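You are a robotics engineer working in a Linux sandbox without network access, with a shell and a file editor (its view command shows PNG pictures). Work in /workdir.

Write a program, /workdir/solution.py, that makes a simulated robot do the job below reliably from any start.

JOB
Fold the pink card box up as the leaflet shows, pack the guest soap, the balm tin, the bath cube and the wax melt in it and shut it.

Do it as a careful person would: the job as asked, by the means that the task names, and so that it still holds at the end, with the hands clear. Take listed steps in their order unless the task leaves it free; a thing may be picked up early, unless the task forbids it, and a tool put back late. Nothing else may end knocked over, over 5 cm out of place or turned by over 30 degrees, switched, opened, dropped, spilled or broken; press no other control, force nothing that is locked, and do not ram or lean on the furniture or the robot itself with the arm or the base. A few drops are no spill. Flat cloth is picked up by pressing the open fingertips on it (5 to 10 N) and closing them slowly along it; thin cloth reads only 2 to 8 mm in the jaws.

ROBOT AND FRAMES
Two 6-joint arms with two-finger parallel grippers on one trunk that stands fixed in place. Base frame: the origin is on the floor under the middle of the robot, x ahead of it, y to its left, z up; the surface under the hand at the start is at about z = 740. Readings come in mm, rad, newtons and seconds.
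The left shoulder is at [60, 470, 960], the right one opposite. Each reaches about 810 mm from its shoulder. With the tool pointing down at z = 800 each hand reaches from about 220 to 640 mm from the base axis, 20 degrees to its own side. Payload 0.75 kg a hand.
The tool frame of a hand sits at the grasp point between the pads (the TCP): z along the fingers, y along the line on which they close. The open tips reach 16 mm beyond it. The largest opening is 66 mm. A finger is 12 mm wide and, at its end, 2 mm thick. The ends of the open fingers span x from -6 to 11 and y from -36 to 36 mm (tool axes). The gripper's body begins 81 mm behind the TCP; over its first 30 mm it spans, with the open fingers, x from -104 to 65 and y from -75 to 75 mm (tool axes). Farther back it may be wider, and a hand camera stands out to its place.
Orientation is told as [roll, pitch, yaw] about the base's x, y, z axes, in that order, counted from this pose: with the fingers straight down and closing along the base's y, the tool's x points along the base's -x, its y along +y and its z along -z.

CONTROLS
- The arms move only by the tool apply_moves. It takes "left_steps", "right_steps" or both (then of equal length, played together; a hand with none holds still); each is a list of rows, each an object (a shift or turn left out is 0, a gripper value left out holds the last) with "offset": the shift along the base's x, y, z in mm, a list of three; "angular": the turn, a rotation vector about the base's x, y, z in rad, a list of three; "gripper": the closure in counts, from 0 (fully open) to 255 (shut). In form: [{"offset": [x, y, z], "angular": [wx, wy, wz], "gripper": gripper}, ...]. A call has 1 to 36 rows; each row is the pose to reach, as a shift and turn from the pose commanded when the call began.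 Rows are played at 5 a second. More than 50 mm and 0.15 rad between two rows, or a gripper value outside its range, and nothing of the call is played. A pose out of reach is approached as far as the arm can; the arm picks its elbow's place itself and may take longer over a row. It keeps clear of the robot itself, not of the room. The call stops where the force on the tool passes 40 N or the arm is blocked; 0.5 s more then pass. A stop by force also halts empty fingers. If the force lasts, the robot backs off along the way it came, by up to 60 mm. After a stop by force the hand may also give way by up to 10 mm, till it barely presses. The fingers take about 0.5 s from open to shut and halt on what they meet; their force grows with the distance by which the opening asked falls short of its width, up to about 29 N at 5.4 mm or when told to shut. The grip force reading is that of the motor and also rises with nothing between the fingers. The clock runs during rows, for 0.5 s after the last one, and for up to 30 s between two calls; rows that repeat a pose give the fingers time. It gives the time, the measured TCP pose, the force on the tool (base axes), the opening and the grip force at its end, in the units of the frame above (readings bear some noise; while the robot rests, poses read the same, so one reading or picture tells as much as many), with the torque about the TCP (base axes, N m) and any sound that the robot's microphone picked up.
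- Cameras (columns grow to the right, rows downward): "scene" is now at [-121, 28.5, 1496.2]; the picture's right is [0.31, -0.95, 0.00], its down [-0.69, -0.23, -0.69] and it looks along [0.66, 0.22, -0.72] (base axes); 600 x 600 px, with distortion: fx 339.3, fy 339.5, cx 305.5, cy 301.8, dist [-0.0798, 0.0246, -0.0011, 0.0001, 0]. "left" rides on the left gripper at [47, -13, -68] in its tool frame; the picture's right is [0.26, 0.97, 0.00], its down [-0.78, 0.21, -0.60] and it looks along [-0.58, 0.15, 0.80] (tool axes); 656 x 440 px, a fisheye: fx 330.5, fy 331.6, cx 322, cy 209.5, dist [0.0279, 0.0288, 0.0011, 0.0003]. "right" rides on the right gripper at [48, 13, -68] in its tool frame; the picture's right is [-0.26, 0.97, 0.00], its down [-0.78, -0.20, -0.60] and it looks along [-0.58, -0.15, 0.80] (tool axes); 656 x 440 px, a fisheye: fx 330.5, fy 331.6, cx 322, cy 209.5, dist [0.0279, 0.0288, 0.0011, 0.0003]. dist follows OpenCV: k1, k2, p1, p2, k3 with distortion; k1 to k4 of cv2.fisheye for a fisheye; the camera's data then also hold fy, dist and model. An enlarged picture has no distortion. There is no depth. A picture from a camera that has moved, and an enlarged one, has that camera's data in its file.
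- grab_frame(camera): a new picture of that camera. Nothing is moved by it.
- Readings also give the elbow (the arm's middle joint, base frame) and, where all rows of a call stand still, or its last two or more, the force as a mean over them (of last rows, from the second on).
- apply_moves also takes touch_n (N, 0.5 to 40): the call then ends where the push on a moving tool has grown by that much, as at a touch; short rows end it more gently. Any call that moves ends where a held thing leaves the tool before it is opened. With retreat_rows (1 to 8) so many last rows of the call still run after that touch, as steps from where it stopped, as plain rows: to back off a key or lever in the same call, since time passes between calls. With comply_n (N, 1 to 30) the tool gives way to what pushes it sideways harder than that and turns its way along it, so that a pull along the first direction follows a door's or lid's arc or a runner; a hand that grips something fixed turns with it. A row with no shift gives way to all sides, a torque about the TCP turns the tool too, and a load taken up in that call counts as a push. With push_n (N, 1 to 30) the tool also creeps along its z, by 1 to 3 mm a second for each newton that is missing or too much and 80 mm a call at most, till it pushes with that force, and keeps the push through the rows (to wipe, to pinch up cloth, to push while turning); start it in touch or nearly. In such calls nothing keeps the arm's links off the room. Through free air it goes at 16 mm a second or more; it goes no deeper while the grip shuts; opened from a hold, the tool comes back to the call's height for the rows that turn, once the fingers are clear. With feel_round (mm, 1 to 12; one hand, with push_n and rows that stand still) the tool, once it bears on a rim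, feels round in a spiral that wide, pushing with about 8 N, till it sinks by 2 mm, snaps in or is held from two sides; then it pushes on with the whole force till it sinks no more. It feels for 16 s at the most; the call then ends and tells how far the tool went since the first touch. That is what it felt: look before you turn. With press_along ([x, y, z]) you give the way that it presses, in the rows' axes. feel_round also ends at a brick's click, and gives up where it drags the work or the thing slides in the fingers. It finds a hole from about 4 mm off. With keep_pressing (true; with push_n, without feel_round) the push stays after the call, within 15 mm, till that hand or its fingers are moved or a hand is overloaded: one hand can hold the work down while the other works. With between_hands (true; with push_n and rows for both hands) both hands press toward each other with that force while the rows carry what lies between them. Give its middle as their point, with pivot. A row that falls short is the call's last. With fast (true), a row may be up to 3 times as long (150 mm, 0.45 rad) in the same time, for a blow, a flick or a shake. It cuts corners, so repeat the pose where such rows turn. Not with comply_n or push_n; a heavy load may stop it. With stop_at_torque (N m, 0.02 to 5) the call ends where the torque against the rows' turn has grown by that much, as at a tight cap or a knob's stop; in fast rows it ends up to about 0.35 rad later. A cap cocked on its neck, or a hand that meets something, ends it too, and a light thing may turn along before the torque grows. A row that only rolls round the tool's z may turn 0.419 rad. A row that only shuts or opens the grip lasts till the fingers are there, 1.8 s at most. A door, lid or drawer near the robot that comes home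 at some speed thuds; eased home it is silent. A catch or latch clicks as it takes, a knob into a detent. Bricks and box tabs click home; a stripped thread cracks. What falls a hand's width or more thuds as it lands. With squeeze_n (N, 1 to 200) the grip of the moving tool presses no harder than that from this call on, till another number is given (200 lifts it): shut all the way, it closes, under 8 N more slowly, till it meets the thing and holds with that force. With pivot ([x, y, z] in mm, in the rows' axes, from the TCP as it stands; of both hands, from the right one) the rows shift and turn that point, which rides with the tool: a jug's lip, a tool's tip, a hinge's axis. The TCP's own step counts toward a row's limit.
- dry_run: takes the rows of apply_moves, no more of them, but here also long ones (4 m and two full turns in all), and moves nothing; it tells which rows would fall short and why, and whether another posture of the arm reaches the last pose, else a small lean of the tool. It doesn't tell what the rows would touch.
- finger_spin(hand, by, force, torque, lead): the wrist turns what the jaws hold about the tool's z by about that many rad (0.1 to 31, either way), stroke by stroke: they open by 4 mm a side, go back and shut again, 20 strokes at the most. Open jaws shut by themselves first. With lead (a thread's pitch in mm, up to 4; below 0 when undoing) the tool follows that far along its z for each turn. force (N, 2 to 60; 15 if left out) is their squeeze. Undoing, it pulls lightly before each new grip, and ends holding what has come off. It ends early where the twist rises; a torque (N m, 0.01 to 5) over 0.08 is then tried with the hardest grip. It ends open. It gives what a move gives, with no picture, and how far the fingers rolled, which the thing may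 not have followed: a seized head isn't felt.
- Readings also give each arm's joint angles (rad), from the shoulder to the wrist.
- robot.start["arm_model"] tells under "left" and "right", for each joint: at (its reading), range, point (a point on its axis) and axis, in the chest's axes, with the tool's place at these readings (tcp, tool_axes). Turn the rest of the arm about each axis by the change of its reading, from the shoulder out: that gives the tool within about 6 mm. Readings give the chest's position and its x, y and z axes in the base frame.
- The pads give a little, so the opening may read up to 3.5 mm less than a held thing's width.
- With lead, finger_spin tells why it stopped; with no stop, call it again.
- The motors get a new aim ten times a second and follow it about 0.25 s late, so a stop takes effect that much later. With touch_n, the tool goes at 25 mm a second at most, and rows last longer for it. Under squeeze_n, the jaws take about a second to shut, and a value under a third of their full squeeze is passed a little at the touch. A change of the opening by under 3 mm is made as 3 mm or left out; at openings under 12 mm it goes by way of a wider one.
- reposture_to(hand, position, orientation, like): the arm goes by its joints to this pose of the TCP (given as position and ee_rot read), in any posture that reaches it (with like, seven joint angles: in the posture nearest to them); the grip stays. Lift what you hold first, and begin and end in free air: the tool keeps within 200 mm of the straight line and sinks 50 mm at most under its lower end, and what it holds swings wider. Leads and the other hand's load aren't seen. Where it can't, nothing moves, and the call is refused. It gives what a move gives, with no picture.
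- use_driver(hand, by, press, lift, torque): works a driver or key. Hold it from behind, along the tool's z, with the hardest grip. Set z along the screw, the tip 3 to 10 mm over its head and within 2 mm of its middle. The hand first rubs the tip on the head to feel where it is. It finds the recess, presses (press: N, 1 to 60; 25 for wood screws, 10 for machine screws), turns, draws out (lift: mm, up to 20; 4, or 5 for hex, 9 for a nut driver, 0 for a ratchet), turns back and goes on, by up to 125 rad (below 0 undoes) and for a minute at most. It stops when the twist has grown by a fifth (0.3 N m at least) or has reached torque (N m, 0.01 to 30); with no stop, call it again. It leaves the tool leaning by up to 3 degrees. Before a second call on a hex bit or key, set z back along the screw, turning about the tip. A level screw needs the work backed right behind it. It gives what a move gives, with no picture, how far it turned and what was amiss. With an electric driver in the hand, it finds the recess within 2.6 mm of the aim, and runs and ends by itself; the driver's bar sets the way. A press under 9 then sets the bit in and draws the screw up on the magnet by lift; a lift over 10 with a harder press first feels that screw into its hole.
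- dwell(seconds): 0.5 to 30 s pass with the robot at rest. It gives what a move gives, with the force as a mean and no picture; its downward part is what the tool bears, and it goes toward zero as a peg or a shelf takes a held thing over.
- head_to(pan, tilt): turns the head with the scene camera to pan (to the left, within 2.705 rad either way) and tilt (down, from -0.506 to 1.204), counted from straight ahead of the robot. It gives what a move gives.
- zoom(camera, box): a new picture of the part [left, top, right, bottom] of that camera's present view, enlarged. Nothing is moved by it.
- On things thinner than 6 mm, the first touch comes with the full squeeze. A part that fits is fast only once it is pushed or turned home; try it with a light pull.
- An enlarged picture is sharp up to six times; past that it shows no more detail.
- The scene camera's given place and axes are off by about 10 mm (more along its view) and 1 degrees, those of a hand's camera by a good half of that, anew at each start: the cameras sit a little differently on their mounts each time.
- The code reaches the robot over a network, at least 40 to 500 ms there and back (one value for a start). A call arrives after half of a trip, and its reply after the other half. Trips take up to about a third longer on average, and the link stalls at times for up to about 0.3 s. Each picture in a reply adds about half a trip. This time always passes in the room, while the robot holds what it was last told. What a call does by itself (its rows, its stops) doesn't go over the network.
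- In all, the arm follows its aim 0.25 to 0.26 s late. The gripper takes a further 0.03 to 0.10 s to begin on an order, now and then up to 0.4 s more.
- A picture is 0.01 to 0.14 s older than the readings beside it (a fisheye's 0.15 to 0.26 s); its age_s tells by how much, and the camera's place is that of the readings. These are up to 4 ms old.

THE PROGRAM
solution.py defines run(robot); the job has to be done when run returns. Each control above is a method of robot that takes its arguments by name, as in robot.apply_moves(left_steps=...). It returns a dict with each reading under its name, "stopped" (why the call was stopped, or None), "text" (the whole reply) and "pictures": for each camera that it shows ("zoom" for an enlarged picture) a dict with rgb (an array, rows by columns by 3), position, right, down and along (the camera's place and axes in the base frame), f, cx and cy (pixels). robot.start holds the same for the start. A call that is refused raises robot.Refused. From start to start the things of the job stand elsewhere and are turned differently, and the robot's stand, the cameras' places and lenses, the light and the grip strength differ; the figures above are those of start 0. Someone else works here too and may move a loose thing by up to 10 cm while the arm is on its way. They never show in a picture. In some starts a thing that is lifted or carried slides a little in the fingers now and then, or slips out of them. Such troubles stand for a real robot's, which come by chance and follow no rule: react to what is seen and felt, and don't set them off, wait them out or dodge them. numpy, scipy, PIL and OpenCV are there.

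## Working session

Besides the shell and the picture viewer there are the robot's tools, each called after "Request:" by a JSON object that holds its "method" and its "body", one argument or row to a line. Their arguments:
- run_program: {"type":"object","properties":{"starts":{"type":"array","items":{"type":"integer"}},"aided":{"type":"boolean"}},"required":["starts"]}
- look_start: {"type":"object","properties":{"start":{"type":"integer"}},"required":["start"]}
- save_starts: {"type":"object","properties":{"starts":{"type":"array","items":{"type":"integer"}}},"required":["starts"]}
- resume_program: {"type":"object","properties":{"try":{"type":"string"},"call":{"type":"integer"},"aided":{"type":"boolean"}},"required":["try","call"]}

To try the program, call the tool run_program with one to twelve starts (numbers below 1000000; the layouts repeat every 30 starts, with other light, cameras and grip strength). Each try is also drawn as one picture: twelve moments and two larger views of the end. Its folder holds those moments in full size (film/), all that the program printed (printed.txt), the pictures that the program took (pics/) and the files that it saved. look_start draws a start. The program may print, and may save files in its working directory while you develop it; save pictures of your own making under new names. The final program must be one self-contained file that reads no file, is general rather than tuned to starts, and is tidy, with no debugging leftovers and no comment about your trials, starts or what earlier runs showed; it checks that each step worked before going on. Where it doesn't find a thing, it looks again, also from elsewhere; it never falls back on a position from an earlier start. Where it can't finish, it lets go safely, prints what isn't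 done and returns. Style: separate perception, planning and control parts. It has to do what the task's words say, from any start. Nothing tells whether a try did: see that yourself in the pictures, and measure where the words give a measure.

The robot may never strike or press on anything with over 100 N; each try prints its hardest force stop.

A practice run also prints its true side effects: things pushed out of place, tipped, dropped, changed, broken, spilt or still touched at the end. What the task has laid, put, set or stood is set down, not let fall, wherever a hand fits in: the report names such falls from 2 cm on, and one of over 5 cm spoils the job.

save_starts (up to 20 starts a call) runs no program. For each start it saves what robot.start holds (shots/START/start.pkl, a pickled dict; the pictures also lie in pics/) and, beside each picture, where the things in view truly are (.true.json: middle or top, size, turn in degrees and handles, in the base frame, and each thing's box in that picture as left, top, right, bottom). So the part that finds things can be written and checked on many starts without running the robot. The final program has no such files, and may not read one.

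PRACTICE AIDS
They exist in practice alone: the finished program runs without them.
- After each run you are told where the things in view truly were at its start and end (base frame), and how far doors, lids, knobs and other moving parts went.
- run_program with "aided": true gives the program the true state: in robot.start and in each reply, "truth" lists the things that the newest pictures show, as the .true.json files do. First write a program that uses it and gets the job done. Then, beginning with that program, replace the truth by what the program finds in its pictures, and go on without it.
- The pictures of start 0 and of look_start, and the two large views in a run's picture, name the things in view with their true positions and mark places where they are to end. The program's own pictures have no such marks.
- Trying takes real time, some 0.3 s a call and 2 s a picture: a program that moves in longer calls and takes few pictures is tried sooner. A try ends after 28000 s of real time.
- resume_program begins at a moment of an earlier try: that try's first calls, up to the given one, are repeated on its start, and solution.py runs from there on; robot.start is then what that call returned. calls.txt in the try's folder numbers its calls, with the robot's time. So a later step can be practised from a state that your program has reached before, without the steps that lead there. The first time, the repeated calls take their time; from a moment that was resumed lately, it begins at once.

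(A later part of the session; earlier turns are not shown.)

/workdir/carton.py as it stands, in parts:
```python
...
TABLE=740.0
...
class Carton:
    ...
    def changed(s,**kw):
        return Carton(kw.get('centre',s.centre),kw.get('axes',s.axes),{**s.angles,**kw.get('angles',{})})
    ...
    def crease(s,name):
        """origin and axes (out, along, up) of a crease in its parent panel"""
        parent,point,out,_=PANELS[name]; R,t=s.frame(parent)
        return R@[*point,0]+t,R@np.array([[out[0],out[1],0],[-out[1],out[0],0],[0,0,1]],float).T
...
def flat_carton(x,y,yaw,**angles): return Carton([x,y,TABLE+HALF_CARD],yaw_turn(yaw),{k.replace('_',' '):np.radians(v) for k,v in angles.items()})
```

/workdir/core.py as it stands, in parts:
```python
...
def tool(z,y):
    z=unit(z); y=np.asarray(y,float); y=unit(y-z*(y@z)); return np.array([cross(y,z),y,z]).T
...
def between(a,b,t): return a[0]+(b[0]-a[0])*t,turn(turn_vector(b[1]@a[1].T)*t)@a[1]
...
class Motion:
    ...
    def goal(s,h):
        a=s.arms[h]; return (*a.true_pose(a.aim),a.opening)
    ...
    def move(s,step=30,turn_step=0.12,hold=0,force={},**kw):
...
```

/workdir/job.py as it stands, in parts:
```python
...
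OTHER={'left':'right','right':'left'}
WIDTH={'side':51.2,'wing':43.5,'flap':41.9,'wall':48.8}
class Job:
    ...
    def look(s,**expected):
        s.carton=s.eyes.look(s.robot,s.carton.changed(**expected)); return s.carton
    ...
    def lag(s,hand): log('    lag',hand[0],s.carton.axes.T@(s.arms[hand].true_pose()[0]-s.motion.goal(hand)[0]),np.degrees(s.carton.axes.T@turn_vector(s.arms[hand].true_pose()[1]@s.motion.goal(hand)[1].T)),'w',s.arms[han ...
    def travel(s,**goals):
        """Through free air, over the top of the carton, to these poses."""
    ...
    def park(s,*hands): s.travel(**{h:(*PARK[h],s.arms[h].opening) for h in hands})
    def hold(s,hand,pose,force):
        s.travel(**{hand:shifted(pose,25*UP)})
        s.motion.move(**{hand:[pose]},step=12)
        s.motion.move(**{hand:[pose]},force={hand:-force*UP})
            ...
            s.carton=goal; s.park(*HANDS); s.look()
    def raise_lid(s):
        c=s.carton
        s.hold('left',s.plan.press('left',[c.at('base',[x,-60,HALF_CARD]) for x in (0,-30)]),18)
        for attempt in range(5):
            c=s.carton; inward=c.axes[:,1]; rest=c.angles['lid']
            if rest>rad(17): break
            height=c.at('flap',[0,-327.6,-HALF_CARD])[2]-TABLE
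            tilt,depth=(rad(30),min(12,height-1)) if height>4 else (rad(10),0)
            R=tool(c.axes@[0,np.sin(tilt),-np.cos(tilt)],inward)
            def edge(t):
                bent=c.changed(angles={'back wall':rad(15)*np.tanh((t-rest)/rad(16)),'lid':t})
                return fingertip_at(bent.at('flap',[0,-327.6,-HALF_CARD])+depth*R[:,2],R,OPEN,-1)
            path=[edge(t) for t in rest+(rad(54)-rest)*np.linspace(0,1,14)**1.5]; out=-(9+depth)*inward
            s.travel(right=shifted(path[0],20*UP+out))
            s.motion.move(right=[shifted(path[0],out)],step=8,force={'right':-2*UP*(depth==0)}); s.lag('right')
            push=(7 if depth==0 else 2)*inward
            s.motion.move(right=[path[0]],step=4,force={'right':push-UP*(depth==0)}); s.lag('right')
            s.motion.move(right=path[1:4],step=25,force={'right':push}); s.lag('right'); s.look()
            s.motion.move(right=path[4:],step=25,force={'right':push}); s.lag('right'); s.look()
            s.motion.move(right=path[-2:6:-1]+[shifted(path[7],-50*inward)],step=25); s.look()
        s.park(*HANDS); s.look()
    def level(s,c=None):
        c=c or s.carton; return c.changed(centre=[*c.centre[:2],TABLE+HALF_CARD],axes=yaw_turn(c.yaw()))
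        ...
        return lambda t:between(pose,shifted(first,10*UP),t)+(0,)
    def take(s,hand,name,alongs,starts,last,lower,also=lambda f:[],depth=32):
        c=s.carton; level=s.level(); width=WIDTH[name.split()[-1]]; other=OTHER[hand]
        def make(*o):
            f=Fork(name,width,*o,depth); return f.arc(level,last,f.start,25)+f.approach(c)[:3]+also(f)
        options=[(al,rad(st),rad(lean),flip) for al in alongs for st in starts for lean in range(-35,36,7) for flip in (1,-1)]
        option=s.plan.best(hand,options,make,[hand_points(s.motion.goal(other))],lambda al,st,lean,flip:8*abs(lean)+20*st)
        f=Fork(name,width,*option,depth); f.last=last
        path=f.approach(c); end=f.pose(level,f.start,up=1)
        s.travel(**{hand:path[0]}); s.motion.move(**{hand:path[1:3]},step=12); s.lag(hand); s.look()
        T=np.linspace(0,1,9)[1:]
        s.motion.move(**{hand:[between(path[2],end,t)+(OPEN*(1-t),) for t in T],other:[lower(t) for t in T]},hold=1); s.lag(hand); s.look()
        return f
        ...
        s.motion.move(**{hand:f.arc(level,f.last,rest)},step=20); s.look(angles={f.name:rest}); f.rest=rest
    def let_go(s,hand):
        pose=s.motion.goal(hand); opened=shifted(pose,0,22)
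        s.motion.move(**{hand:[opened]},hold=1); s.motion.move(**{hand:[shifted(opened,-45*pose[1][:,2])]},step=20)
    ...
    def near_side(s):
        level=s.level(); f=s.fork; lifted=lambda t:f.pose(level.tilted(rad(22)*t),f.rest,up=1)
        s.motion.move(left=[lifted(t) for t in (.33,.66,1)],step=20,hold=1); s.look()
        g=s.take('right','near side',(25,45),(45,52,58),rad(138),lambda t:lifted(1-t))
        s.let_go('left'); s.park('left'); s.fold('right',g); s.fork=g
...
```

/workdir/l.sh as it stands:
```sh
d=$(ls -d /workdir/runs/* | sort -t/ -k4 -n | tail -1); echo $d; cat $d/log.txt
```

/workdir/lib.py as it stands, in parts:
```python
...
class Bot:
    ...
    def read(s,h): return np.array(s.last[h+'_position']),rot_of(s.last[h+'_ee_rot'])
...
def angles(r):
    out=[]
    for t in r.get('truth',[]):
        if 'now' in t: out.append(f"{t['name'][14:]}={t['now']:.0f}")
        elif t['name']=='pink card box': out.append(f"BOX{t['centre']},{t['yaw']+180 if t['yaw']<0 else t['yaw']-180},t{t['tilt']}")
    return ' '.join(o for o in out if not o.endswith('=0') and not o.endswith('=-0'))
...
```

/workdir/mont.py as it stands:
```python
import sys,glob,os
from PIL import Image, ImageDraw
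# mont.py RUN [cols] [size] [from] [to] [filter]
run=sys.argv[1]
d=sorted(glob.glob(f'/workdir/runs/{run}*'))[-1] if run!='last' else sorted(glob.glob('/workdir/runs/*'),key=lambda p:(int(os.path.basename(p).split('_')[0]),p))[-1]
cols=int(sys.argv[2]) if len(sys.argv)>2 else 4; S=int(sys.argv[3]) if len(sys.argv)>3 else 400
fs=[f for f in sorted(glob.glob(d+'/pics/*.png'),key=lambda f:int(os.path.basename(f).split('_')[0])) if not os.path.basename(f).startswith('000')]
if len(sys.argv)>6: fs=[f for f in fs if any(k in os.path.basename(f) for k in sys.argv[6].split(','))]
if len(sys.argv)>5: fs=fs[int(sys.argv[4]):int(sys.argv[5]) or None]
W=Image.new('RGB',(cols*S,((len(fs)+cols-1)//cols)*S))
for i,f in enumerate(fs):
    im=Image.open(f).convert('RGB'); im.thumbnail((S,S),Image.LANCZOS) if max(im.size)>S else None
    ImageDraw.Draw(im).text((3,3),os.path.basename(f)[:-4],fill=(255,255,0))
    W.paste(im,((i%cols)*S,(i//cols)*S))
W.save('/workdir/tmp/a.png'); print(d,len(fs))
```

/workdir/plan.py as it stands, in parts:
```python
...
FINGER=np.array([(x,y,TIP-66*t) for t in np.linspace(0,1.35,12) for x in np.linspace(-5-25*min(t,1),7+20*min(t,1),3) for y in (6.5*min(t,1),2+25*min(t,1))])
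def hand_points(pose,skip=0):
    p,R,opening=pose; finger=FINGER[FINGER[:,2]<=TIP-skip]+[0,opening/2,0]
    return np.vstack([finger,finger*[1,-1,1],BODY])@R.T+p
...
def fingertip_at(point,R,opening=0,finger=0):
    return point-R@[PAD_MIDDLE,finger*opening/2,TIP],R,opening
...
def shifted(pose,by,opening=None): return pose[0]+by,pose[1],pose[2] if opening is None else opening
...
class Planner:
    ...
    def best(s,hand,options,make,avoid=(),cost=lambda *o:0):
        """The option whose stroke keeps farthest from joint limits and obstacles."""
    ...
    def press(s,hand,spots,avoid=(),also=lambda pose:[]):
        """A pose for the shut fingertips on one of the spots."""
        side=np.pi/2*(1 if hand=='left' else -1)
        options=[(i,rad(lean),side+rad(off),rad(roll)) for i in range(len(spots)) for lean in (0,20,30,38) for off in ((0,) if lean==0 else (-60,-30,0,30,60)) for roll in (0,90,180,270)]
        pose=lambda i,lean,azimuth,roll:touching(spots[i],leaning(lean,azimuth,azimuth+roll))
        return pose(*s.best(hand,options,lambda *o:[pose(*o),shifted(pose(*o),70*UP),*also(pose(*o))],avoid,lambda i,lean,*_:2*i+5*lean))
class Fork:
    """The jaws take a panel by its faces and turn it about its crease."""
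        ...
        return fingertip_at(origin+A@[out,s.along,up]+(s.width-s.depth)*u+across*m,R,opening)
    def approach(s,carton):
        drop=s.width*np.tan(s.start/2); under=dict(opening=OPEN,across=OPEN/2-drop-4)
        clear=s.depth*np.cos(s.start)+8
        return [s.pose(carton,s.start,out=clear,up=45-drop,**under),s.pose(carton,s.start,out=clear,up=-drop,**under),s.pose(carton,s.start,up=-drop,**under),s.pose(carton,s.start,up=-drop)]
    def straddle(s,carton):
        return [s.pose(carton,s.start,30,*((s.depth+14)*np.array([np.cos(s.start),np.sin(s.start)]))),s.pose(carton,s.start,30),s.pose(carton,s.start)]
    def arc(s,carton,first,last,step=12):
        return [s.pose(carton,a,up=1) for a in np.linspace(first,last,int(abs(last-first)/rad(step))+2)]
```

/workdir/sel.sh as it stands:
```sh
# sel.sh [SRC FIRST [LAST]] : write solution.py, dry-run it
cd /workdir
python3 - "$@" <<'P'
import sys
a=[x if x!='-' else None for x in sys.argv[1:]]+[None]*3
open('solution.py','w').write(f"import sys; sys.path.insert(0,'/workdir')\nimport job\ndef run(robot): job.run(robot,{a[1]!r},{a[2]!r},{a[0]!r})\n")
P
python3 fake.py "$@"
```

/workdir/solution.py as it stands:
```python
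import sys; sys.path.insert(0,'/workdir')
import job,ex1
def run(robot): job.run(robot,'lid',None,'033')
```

```bash
cd /workdir; sh l.sh
```

```text
/workdir/runs/034_start0
== lid at call 30
  plan left [0.0, 0.52, 2.09, 1.57] margin 30
T 10 7 7 2 z0 -0.6 (395,-27,0) th28.8 tilt(0,0) flap=1 tip in flap [-0.5 23.7 75.9]
T 10 11 7 2 z0 -0.5 (395,-27,0) th28.9 tilt(0,0) bw=10 lid=11 flap=2 tip in flap [-0.8  1.2 -2.2]
T 10 11 3 2 z0 -0.3 (396,-27,0) th28.8 tilt(0,0) bw=10 lid=11 flap=2 tip in flap [-1.5  1.  -2.4]
T 10 11 3 5 z0 -0.8 (396,-27,0) th28.8 tilt(0,0) bw=10 lid=12 flap=2 tip in flap [-3.4  1.2 -2.5]
T 3 11 3 4 z0 -0.9 (396,-27,0) th28.8 tilt(0,0) bw=10 lid=11 flap=2 tip in flap [-1.8  1.  -2.8]
T 20 11 3 4 z0 -0.1 (396,-27,0) th28.9 tilt(0,0) flap=1 tip in flap [ 1.  24.4 78.3]
T 30 11 3 4 z0 0.4 (396,-27,0) th28.9 tilt(0,0) flap=1 tip in flap [-0.8 27.9 76.2]
T 20 14 3 4 z0 0.0 (396,-27,0) th28.9 tilt(0,0) flap=1 tip in flap [ 1.4 25.7 78.6]
T 10 14 3 4 z0 -0.4 (396,-27,0) th28.8 tilt(0,0) bw=9 lid=12 flap=2 tip in flap [ 0.2  1.9 -3.1]
T 20 8 3 4 z0 -0.2 (396,-27,0) th28.9 tilt(0,0) flap=1 tip in flap [ 1.9 27.6 76.8]
T 10 7 7 2 z0 -0.8 (396,-27,0) th28.9 tilt(0,0) bw=10 lid=10 flap=2 tip in flap [-1.7  1.5 -2.7]
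T 10 11 7 2 z0 -0.6 (396,-27,0) th28.8 tilt(0,0) bw=10 lid=12 flap=2 tip in flap [-1.3  1.2 -2.2]
T 10 11 3 2 z0 -0.3 (396,-27,0) th28.9 tilt(0,0) bw=10 lid=11 flap=2 tip in flap [-1.7  1.  -2.7]
T 10 11 3 5 z0 -0.7 (396,-27,0) th28.8 tilt(0,0) bw=10 lid=12 flap=2 tip in flap [-1.7  2.  -2.9]
T 3 11 3 4 z0 -0.9 (396,-27,0) th28.8 tilt(0,0) bw=10 lid=12 flap=2 tip in flap [-2.5  1.4 -3.4]
T 20 11 3 4 z0 -0.1 (396,-27,0) th28.8 tilt(0,0) bw=10 lid=11 flap=2 tip in flap [-1.4  1.2 -1.7]
T 30 11 3 4 z0 0.4 (396,-27,0) th28.8 tilt(0,0) flap=1 tip in flap [-2.9 16.6 75.1]
T 20 14 3 4 z0 -0.1 (396,-27,0) th28.8 tilt(0,0) bw=9 lid=12 flap=2 tip in flap [-2.7  1.1 -1.6]
T 10 14 3 4 z0 -0.5 (396,-27,0) th28.8 tilt(0,0) bw=9 lid=12 flap=2 tip in flap [-2.   1.3 -2.9]
T 20 8 3 4 z0 -0.3 (396,-27,0) th28.8 tilt(0,0) flap=1 tip in flap [ 1.  23.2 80.2]
== end at call 194
```

```bash
cd /workdir
python3 - <<'P'
s=open('job.py').read()
a=s.index("    def raise_lid(s"); b=s.index("    def level(s")
s=s[:a]+'''    def raise_lid(s):
        c=s.carton
        s.hold('left',s.plan.press('left',[c.at('base',[x,-60,HALF_CARD]) for x in (0,-30)]),20)
        for attempt in range(5):
            c=s.carton; inward=c.axes[:,1]; rest=c.angles['lid']
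            if rest>rad(17): break
            height=c.at('flap',[0,-327.6,-HALF_CARD])[2]-TABLE; flat=height<4
            tilt,depth=(rad(5),0) if flat else (rad(30),min(12,height-1))
            R=tool(c.axes@[0,np.sin(tilt),-np.cos(tilt)],inward)
            def edge(t):
                bent=c.changed(angles={'back wall':rad(15)*np.tanh((t-rest)/rad(16)),'lid':t})
                return fingertip_at(bent.at('flap',[0,-327.6,-HALF_CARD])+depth*R[:,2],R,OPEN,-1)
            path=[edge(t) for t in rest+(rad(54)-rest)*np.linspace(0,1,11)**1.4]; out=-(9+depth)*inward
            push,down=(12*inward,-4*UP) if flat else (2*inward,0*UP)
            s.travel(right=shifted(path[0],20*UP+out))
            s.motion.move(right=[shifted(path[0],out)],step=8,force={'right':down})
            s.motion.move(right=[path[0]],step=4,force={'right':push+down})
            s.motion.move(right=path[1:],step=45,force={'right':push},hold=2); s.look()
            s.motion.move(right=path[-2:4:-1],step=25,force={'right':push})
            s.motion.move(right=[shifted(path[5],-25*inward)]); s.look()
        s.park(*HANDS); s.look()
'''+s[b:]
open('job.py','w').write(s)
P
sh sel.sh 033 lid
```

```text
== lid at call 30
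  plan left [0.0, 0.52, 2.09, 1.57] margin 30
== far at call 82
  plan right [0.0, 0.0, -1.57, 0.0] margin 30
  plan left [60.0, 1.01, 0.49, -1.0] margin 11
== near at call 98
  plan right [45.0, 1.01, 0.49, 1.0] margin 5
  !! room right 0.03 [ 36.3  68.2  48.2  36.4 104.6 106.7]
  !! room right 0.03 [ 36.3  68.2  48.2  36.4 104.6 106.7]
== end at call 114
fake done
```

Request:
{"method": "resume_program", "body": {
  "try": "033_start0",
  "call": 30,
  "aided": true
}}

```text
start 0: the program crashed; ended at 175 s after 55 calls; force stops 0; side effects: treat box right side is still touched; picture: runs/035_start0/film.png
truly, at the start (base frame, mm): pink card box middle [493.0, -20.0, 741.0], turned -171.0 degrees; guest soap middle [393.0, 302.0, 757.0], turned -89.0 degrees; pink card box inside top [493.0, -22.0, 743.0], turned -171.0 degrees; balm tin middle [460.0, 276.0, 755.0], turned -93.0 degrees; bath cube middle [528.0, 303.0, 758.0], turned -100.0 degrees; wax melt middle [594.0, 279.0, 755.0], turned -87.0 degrees; pink card box right side middle [372.0, -40.0, 741.0], turned to 0.0 degrees (shut 90.0, open 0.0); pink card box right front ear middle [355.0, 67.0, 741.0], turned to -0.0 degrees (shut 90.0, open 0.0); pink card box right back ear middle [390.0, -145.0, 741.0], turned to 0.0 degrees (shut 90.0, open 0.0); pink card box front wall middle [476.0, 86.0, 741.0], turned to -0.0 degrees (shut 90.0, open 0.0); pink card box back wall middle [510.0, -126.0, 741.0], turned to -0.0 degrees (shut 90.0, open 0.0); pink card box wall top middle [471.0, 114.0, 741.0], turned to -0.0 degrees (shut 90.0, open 0.0); treat tray middle [492.0, 281.0, 745.0], turned -93.0 degrees; pink card box inner wall middle [467.0, 142.0, 741.0],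 turned to -0.0 degrees (shut 90.0, open 0.0); pink card box right lid wing middle [417.0, -248.0, 741.0], turned to 0.0 degrees (shut 90.0, open 0.0); pink card box lid middle [527.0, -227.0, 741.0], turned to 0.0 degrees (shut 90.0, open 0.0)
truly, at the end (base frame, mm): pink card box middle [397.0, -27.0, 748.0], turned -148.0 degrees; guest soap middle [393.0, 302.0, 757.0], turned -89.0 degrees; pink card box inside top [398.0, -29.0, 750.0], turned -148.0 degrees; balm tin middle [460.0, 276.0, 755.0], turned -93.0 degrees; bath cube middle [528.0, 303.0, 758.0], turned -100.0 degrees; wax melt middle [594.0, 279.0, 755.0], turned -87.0 degrees; pink card box right side middle [296.0, -90.0, 768.0], turned to 26.8 degrees (shut 90.0, open 0.0); pink card box right back ear middle [353.0, -180.0, 768.0], turned to 0.9 degrees (shut 90.0, open 0.0); pink card box right front ear middle [240.0, 2.0, 768.0], turned to 0.0 degrees (shut 90.0, open 0.0); pink card box back wall middle [453.0, -118.0, 749.0], turned to 2.2 degrees (shut 90.0, open 0.0); pink card box right lid wing middle [413.0, -261.0, 786.0], turned to 0.0 degrees (shut 90.0, open 0.0); pink card box front wall middle [340.0, 64.0, 749.0], turned to 0.6 degrees (shut 90.0, open 0.0); pink card box lid middle [506.0, -200.0, 777.0], turned to 18.6 degrees (shut 90.0, open 0.0); pink card box wall top middle [325.0, 88.0, 749.0], turned to -0.0 degrees (shut 90.0, open 0.0); pink card box left side middle [487.0, 29.0, 765.0], turned to 71.4 degrees (shut 90.0, open 0.0); pink card box inner wall middle [310.0, 112.0, 749.0], turned to 0.1 degrees (shut 90.0, open 0.0)
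truly, parts that move: pink card box right side turns from 90 (shut) to 0 (open) degrees: 0 at the start, 0 to 26.9 on the way, 26.8 at the end; pink card box right front ear turns from 90 (shut) to 0 (open) degrees: -0 at the start, -0 to -0 on the way, 0 at the end; pink card box right back ear turns from 90 (shut) to 0 (open) degrees: 0 at the start, 0 to 3.4 on the way, 0.9 at the end; pink card box front wall turns from 90 (shut) to 0 (open) degrees: -0 at the start, -0 to 0.6 on the way, 0.6 at the end; pink card box back wall turns from 90 (shut) to 0 (open) degrees: -0 at the start, -0.1 to 17 on the way, 2.2 at the end; pink card box wall top turns from 90 (shut) to 0 (open) degrees: -0 at the start, -0.1 to -0 on the way, -0 at the end; pink card box inner wall turns from 90 (shut) to 0 (open) degrees: -0 at the start, -0 to 0.1 on the way, 0.1 at the end; pink card box right lid wing turns from 90 (shut) to 0 (open) degrees: 0 at the start, 0 to 0 on the way, 0 at the end
Traceback (most recent call last):
  File "solution.py", line 3, in run
    def run(robot): job.run(robot,'lid',None,'033')
                    ~~~~~~~^^^^^^^^^^^^^^^^^^^^^^^^
  File "/workdir/job.py", line 115, in run
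    f()
    ~^^
  File "/workdir/job.py", line 98, in near_side
    s.let_go('left'); s.park('left'); s.fold('right',g); s.fork=g
                                      ~~~~~~^^^^^^^^^^^
  File "/workdir/job.py", line 85, in fold
    s.motion.move(**{hand:f.arc(level,f.start,f.last)},step=15,hold=1); s.lag(hand); s.look()
    ~~~~~~~~~~~~~^^^^^^^^^^^^^^^^^^^^^^^^^^^^^^^^^^^^^^^^^^^^^^^^^^^^^
  File "/workdir/core.py", line 124, in move
    track[h]+=[(s.joints(h,between(prev[h],W[h],j/k)),prev[h][2]+(W[h][2]-prev[h][2])*j/k) for j in range(1,k+1)]; prev[h]=W[h]
                ~~~~~~~~^^^^^^^^^^^^^^^^^^^^^^^^^^^^^
  File "/workdir/core.py", line 106, in joints
    if room<0: raise Unreachable(h)
               ^^^^^^^^^^^^^^^^^^^^
core.Unreachable: right
```

```bash
cd /workdir; sh l.sh
```

```text
/workdir/runs/035_start0
== lid at call 30
  plan left [0.0, 0.52, 2.09, 1.57] margin 30
    40 (395,-27,0) th28.9 tilt(0,0) lid=6
    43 (396,-27,0) th28.9 tilt(0,0) lid=6 flap=1
    49 (396,-27,0) th28.8 tilt(0,0) bw=17 lid=52 flap=2
    52 (396,-27,0) th28.9 tilt(0,0) bw=1 lid=18 flap=1
    55 (394,-24,0) th28.9 tilt(0,0) bw=1 lid=18 flap=1
== far at call 55
  plan right [0.0, 0.0, -1.57, 4.71] margin -1
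    lag r [-0.2  1.   0.2] [-0.1  0.   0.3] w 0.0
    60 (395,-25,18) th28.9 tilt(-0,8) lid=10 flap=1
  plan left [60.0, 0.79, 0.49, -1.0] margin 11
    lag l [12.4  2.8  1.3] [ 0.1 -0.1  1.2] w 65.6
    64 (395,-26,19) th28.9 tilt(0,8) lid=10 flap=1
    lag l [-2.7 -0.5  2.3] [ 0.   0.3 -0.1] w 2.4
    66 (394,-28,3) th29.7 tilt(2,-1) lid=15 flap=1 fs=40 ffe=1
    lag l [-1.1 -0.8  0.9] [-0.3  0.4 -0. ] w 2.0
    71 (392,-29,1) th29.5 tilt(0,-0) lid=15 flap=1 fs=136 ffe=-1 fbe=-1 ns=1
    73 (394,-26,0) th30.0 tilt(0,0) lid=15 flap=1 fs=71 ffe=-1 fbe=-1 ns=1
== near at call 73
    75 (398,-34,50) th30.7 tilt(0,22) bw=3 lid=15 flap=1 fs=70 ffe=-1 fbe=-1 ns=1
  plan right [25.0, 0.79, 0.37, 1.0] margin -6
    lag r [-0.3  0.4 -0.3] [ 0.  0. -0.] w 66.0
    79 (398,-35,50) th30.5 tilt(0,22) bw=3 lid=15 flap=1 fs=70 ffe=-1 fbe=-1 ns=1 nbe=3
  !! room right 0.08 [ 50.5  30.3 135.7 170.5  34.3 -66.6]
    lag r [1.9 4.3 1.4] [ 0.5 -0.4  0.8] w 8.0
    81 (395,-28,6) th32.0 tilt(-4,-0) bw=2 lid=15 flap=1 fs=74 ffe=-1 ns=27 nbe=1
  !! room right 0.08 [ 47.5  26.7 124.8 106.   13.   -0.3]
  !! room right 0.06 [ 40.8  66.6  46.7  29.2 103.4 105. ]
  !! room right -0.08 [ 40.6  74.3  33.8  31.6 113.2 110. ]
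```

```bash
cd /workdir; python3 mont.py last 3 500 -6 0; ls runs/035_start0/film
```

```text
/workdir/runs/035_start0 6
00_65s.png
01_73s.png
02_87s.png
03_92s.png
04_100s.png
05_112s.png
06_130s.png
07_137s.png
08_145s.png
09_155s.png
10_172s.png
11_175s.png
```

View /workdir/tmp/a.png

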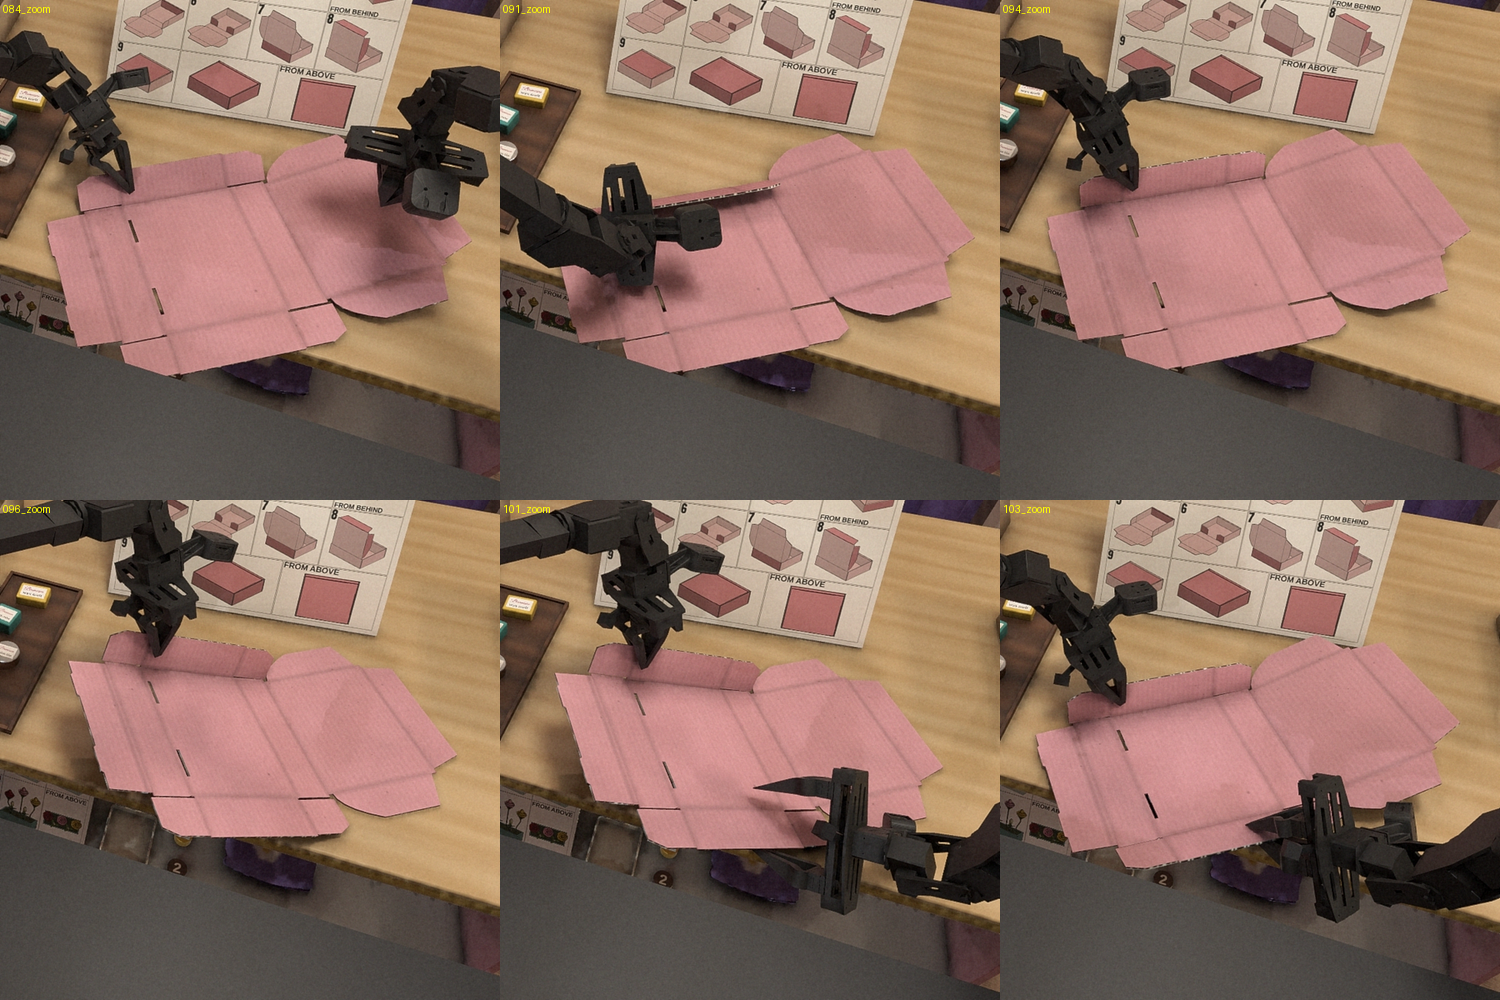

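```bash
cd /workdir; python3 - <<'P'
s=open('plan.py').read()
a=s.index("    def approach(s,carton)"); b=s.index("    def straddle(s")
s=s[:a]+'''    def approach(s,carton,level):
        """With open jaws, till the lower finger lies under the panel's lifted edge."""
        origin,A=carton.crease(s.name); angle=carton.angles[s.name]
        edge=origin+A@[s.width*np.cos(angle),s.along,s.width*np.sin(angle)]
        origin,A=level.crease(s.name); slope=A@[np.cos(s.start),0,np.sin(s.start)]
        pose=shifted(s.pose(level,s.start,OPEN,across=OPEN/2-2),edge-origin-s.along*A[:,1]-s.width*slope)
        pose=shifted(pose,max(0,TABLE+1.5-hand_points(pose)[:2*len(FINGER),2].min())/slope[2]*slope)
        out=(s.depth*np.cos(s.start)+10)*A[:,0]
        return [shifted(pose,out+40*UP),shifted(pose,out),pose]
'''+s[b:]
open('plan.py','w').write(s)
s=open('job.py').read()
a=s.index("    def take(s"); b=s.index("    def let_go(s")
s=s[:a]+'''    def take(s,hand,name,alongs,starts,last,lower,also=lambda f:[],depth=32,stations=()):
        c=s.carton; level=s.level(); width=WIDTH[name.split()[-1]]; other=OTHER[hand]
        stations=[level]+[st.changed(angles=c.angles) for st in stations]
        def make(i,*o):
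            f=Fork(name,width,*o,depth); return f.arc(stations[i],last,rad(80),20)+f.arc(level,rad(80),f.start,40)+f.approach(c,level)+also(f)
        options=[(i,al,rad(st),rad(lean),flip) for i in range(len(stations)) for al in alongs for st in starts for lean in range(-35,36,7) for flip in (1,-1)]
        i,*option=s.plan.best(hand,options,make,[hand_points(s.motion.goal(other))],lambda i,al,st,lean,flip:3*(i>0)+8*abs(lean)+20*st)
        f=Fork(name,width,*option,depth); f.last=last; f.station=stations[i]
        path=f.approach(c,level); end=f.pose(level,f.start,up=1)
        s.travel(**{hand:path[0]}); s.motion.move(**{hand:path[1:3]},step=12); s.lag(hand); s.look()
        T=np.linspace(0,1,9)[1:]
        s.motion.move(**{hand:[between(path[2],end,t)+(OPEN*(1-t),) for t in T],other:[lower(t) for t in T]},hold=1); s.lag(hand); s.look()
        for _ in range(3):
            if s.arms[hand].width<5: break
            s.motion.move(**{hand:[shifted(end,0,s.arms[hand].width+3),end]},hold=1); s.lag(hand); s.look()
        return f
    def fold(s,hand,f):
        level=s.level(); rest=0.6*(f.last-rad(20))
        s.motion.move(**{hand:f.arc(level,f.start,rad(80))+f.arc(f.station,rad(80),f.last)},step=15,hold=1); s.lag(hand); s.carton=f.station; s.look()
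        s.motion.move(**{hand:f.arc(f.station,f.last,rest)},step=20); s.look(angles={f.name:rest}); f.rest=rest
'''+s[b:]
s=s.replace("lambda t:lifted(1-t))","lambda t:lifted(1-t),stations=[flat_carton(370,-60,rad(20)),flat_carton(380,-50,rad(10))])")
s=s.replace("rest>rad(17)","rest>rad(20)").replace("(rad(54)-rest)","(rad(60)-rest)")
open('job.py','w').write(s)
P
sh sel.sh 033 lid
```

```text
== lid at call 30
  plan left [0.0, 0.52, 2.09, 1.57] margin 30
== far at call 82
  plan right [0.0, 0.0, -1.57, 0.0] margin 30
  plan left [0.0, 60.0, 0.79, 0.49, -1.0] margin 11
== near at call 104
  plan right [0.0, 45.0, 0.79, 0.49, 1.0] margin 4
  !! room right 0.03 [ 36.3  68.2  48.2  36.4 104.6 106.7]
  !! room right 0.03 [ 36.3  68.2  48.2  36.4 104.6 106.7]
== end at call 126
fake done
```

Request:
{"method": "resume_program", "body": {
  "try": "033_start0",
  "call": 30,
  "aided": true
}}

```text
start 0: the program ran to its end; ended at 193 s after 61 calls; force stops 0; side effects: treat box right side is still touched; picture: runs/036_start0/film.png
truly, at the start (base frame, mm): pink card box middle [493.0, -20.0, 741.0], turned -171.0 degrees; guest soap middle [393.0, 302.0, 757.0], turned -89.0 degrees; pink card box inside top [493.0, -22.0, 743.0], turned -171.0 degrees; balm tin middle [460.0, 276.0, 755.0], turned -93.0 degrees; bath cube middle [528.0, 303.0, 758.0], turned -100.0 degrees; wax melt middle [594.0, 279.0, 755.0], turned -87.0 degrees; pink card box right side middle [372.0, -40.0, 741.0], turned to 0.0 degrees (shut 90.0, open 0.0); pink card box right front ear middle [355.0, 67.0, 741.0], turned to -0.0 degrees (shut 90.0, open 0.0); pink card box right back ear middle [390.0, -145.0, 741.0], turned to 0.0 degrees (shut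 90.0, open 0.0); pink card box front wall middle [476.0, 86.0, 741.0], turned to -0.0 degrees (shut 90.0, open 0.0); pink card box back wall middle [510.0, -126.0, 741.0], turned to -0.0 degrees (shut 90.0, open 0.0); pink card box wall top middle [471.0, 114.0, 741.0], turned to -0.0 degrees (shut 90.0, open 0.0); treat tray middle [492.0, 281.0, 745.0], turned -93.0 degrees; pink card box inner wall middle [467.0, 142.0, 741.0], turned to -0.0 degrees (shut 90.0, open 0.0); pink card box right lid wing middle [417.0, -248.0, 741.0], turned to 0.0 degrees (shut 90.0, open 0.0); pink card box lid middle [527.0, -227.0, 741.0], turned to 0.0 degrees (shut 90.0, open 0.0)
truly, at the end (base frame, mm): pink card box middle [372.0, -64.0, 742.0], turned -160.0 degrees; guest soap middle [393.0, 302.0, 757.0], turned -89.0 degrees; pink card box inside top [372.0, -66.0, 743.0], turned -160.0 degrees; balm tin middle [460.0, 276.0, 755.0], turned -93.0 degrees; bath cube middle [528.0, 303.0, 758.0], turned -100.0 degrees; wax melt middle [594.0, 279.0, 755.0], turned -87.0 degrees; pink card box right side middle [273.0, -100.0, 766.0], turned to 71.0 degrees (shut 90.0, open 0.0); pink card box right back ear middle [310.0, -200.0, 766.0], turned to -0.2 degrees (shut 90.0, open 0.0); pink card box back wall middle [409.0, -165.0, 742.0], turned to -0.5 degrees (shut 90.0, open 0.0); pink card box right front ear middle [236.0, 1.0, 766.0], turned to 0.0 degrees (shut 90.0, open 0.0); pink card box right lid wing middle [338.0, -297.0, 770.0], turned to 0.1 degrees (shut 90.0, open 0.0); pink card box front wall middle [335.0, 37.0, 742.0], turned to 0.1 degrees (shut 90.0, open 0.0); pink card box lid middle [442.0, -256.0, 769.0], turned to 21.6 degrees (shut 90.0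, open 0.0); pink card box wall top middle [325.0, 64.0, 742.0], turned to -0.0 degrees (shut 90.0, open 0.0); pink card box left side middle [471.0, -27.0, 765.0], turned to 68.1 degrees (shut 90.0, open 0.0); pink card box left back ear middle [508.0, -128.0, 766.0], turned to 0.0 degrees (shut 90.0, open 0.0)
truly, parts that move: pink card box right side turns from 90 (shut) to 0 (open) degrees: 0 at the start, 0 to 130.4 on the way, 71 at the end; pink card box right front ear turns from 90 (shut) to 0 (open) degrees: -0 at the start, -0 to -0 on the way, 0 at the end; pink card box right back ear turns from 90 (shut) to 0 (open) degrees: 0 at the start, -0.2 to 1.3 on the way, -0.2 at the end; pink card box front wall turns from 90 (shut) to 0 (open) degrees: -0 at the start, -0.2 to 0.2 on the way, 0.1 at the end; pink card box back wall turns from 90 (shut) to 0 (open) degrees: -0 at the start, -4 to 11.5 on the way, -0.5 at the end; pink card box wall top turns from 90 (shut) to 0 (open) degrees: -0 at the start, -0.1 to -0 on the way, -0 at the end; pink card box inner wall turns from 90 (shut) to 0 (open) degrees: -0 at the start, -0 to 0.1 on the way, 0 at the end; pink card box right lid wing turns from 90 (shut) to 0 (open) degrees: 0 at the start, 0 to 0.1 on the way, 0.1 at the end
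```

```bash
cd /workdir; sh l.sh
```

```text
/workdir/runs/036_start0
== lid at call 30
  plan left [0.0, 0.52, 2.09, 1.57] margin 30
    40 (395,-27,0) th28.9 tilt(0,0) lid=14
    43 (396,-27,0) th28.9 tilt(0,0) lid=14 flap=1
    49 (396,-27,0) th28.9 tilt(0,0) bw=12 lid=65 flap=1
    52 (396,-27,0) th28.9 tilt(0,0) lid=25 flap=1
    55 (393,-23,0) th29.0 tilt(0,0) lid=24 flap=1
== far at call 55
  plan right [0.0, 0.0, -1.57, 4.71] margin -2
    lag r [0.3 1.  0.6] [-0.2  0.   0.1] w 0.0
    60 (394,-25,22) th29.1 tilt(0,9) bw=-2 lid=12 flap=1
  plan left [0.0, 60.0, 0.79, 0.49, -1.0] margin 11
    lag l [-0.8  0.1 -3.5] [ 0.5  0.1 -0.2] w 65.6
    64 (394,-25,23) th29.1 tilt(0,9) bw=-3 lid=12 flap=1
    lag l [-3.6 -1.2  3.2] [-0.1  0.7 -0. ] w 7.6
    66 (391,-29,7) th29.3 tilt(4,-2) bw=-4 lid=17 flap=1 fs=28
    lag l [-1.2 -2.   1.8] [-0.1  0.5  0. ] w 3.6
    68 (393,-28,4) th29.1 tilt(2,-1) bw=-3 lid=18 flap=1 fs=35
    lag l [ 0.1 -0.6  1.1] [-0.6  0.4  0.4] w 3.6
    73 (391,-26,1) th29.2 tilt(0,-0) lid=12 flap=1 fs=131 ns=1
    75 (394,-22,1) th29.2 tilt(0,0) lid=12 flap=1 fs=70 ns=1
== near at call 75
    77 (398,-31,52) th30.1 tilt(1,21) lid=12 flap=1 fs=69 ns=1
  plan right [1.0, 45.0, 1.01, 0.0, -1.0] margin 9
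    lag r [-0.4 -0.8 -0.5] [-0.1  0.2 -0.1] w 66.0
    81 (399,-31,51) th29.9 tilt(1,21) lid=12 flap=1 fs=69 ns=1 nbe=1
    lag r [ 1.  -0.3  0.3] [-0.3 -0.   0.2] w 3.6
    83 (397,-27,2) th33.3 tilt(-1,0) lid=12 flap=1 fs=69 ns=50 nbe=1
  !! room right 0.06 [ 57.9  26.  124.6 -90.1  12.3  23.3]
  !! room right 0.07 [ 56.5  26.  120.6 -48.9  12.8 -19. ]
    lag r [1.6 0.7 2. ] [-0.2 -0.1  0.2] w 3.6
    89 (374,-60,1) th20.6 tilt(-0,0) lid=22 flap=1 fs=68 ns=130
    91 (372,-64,0) th20.2 tilt(0,0) lid=22 flap=1 fs=68 ns=71
== end at call 91
```

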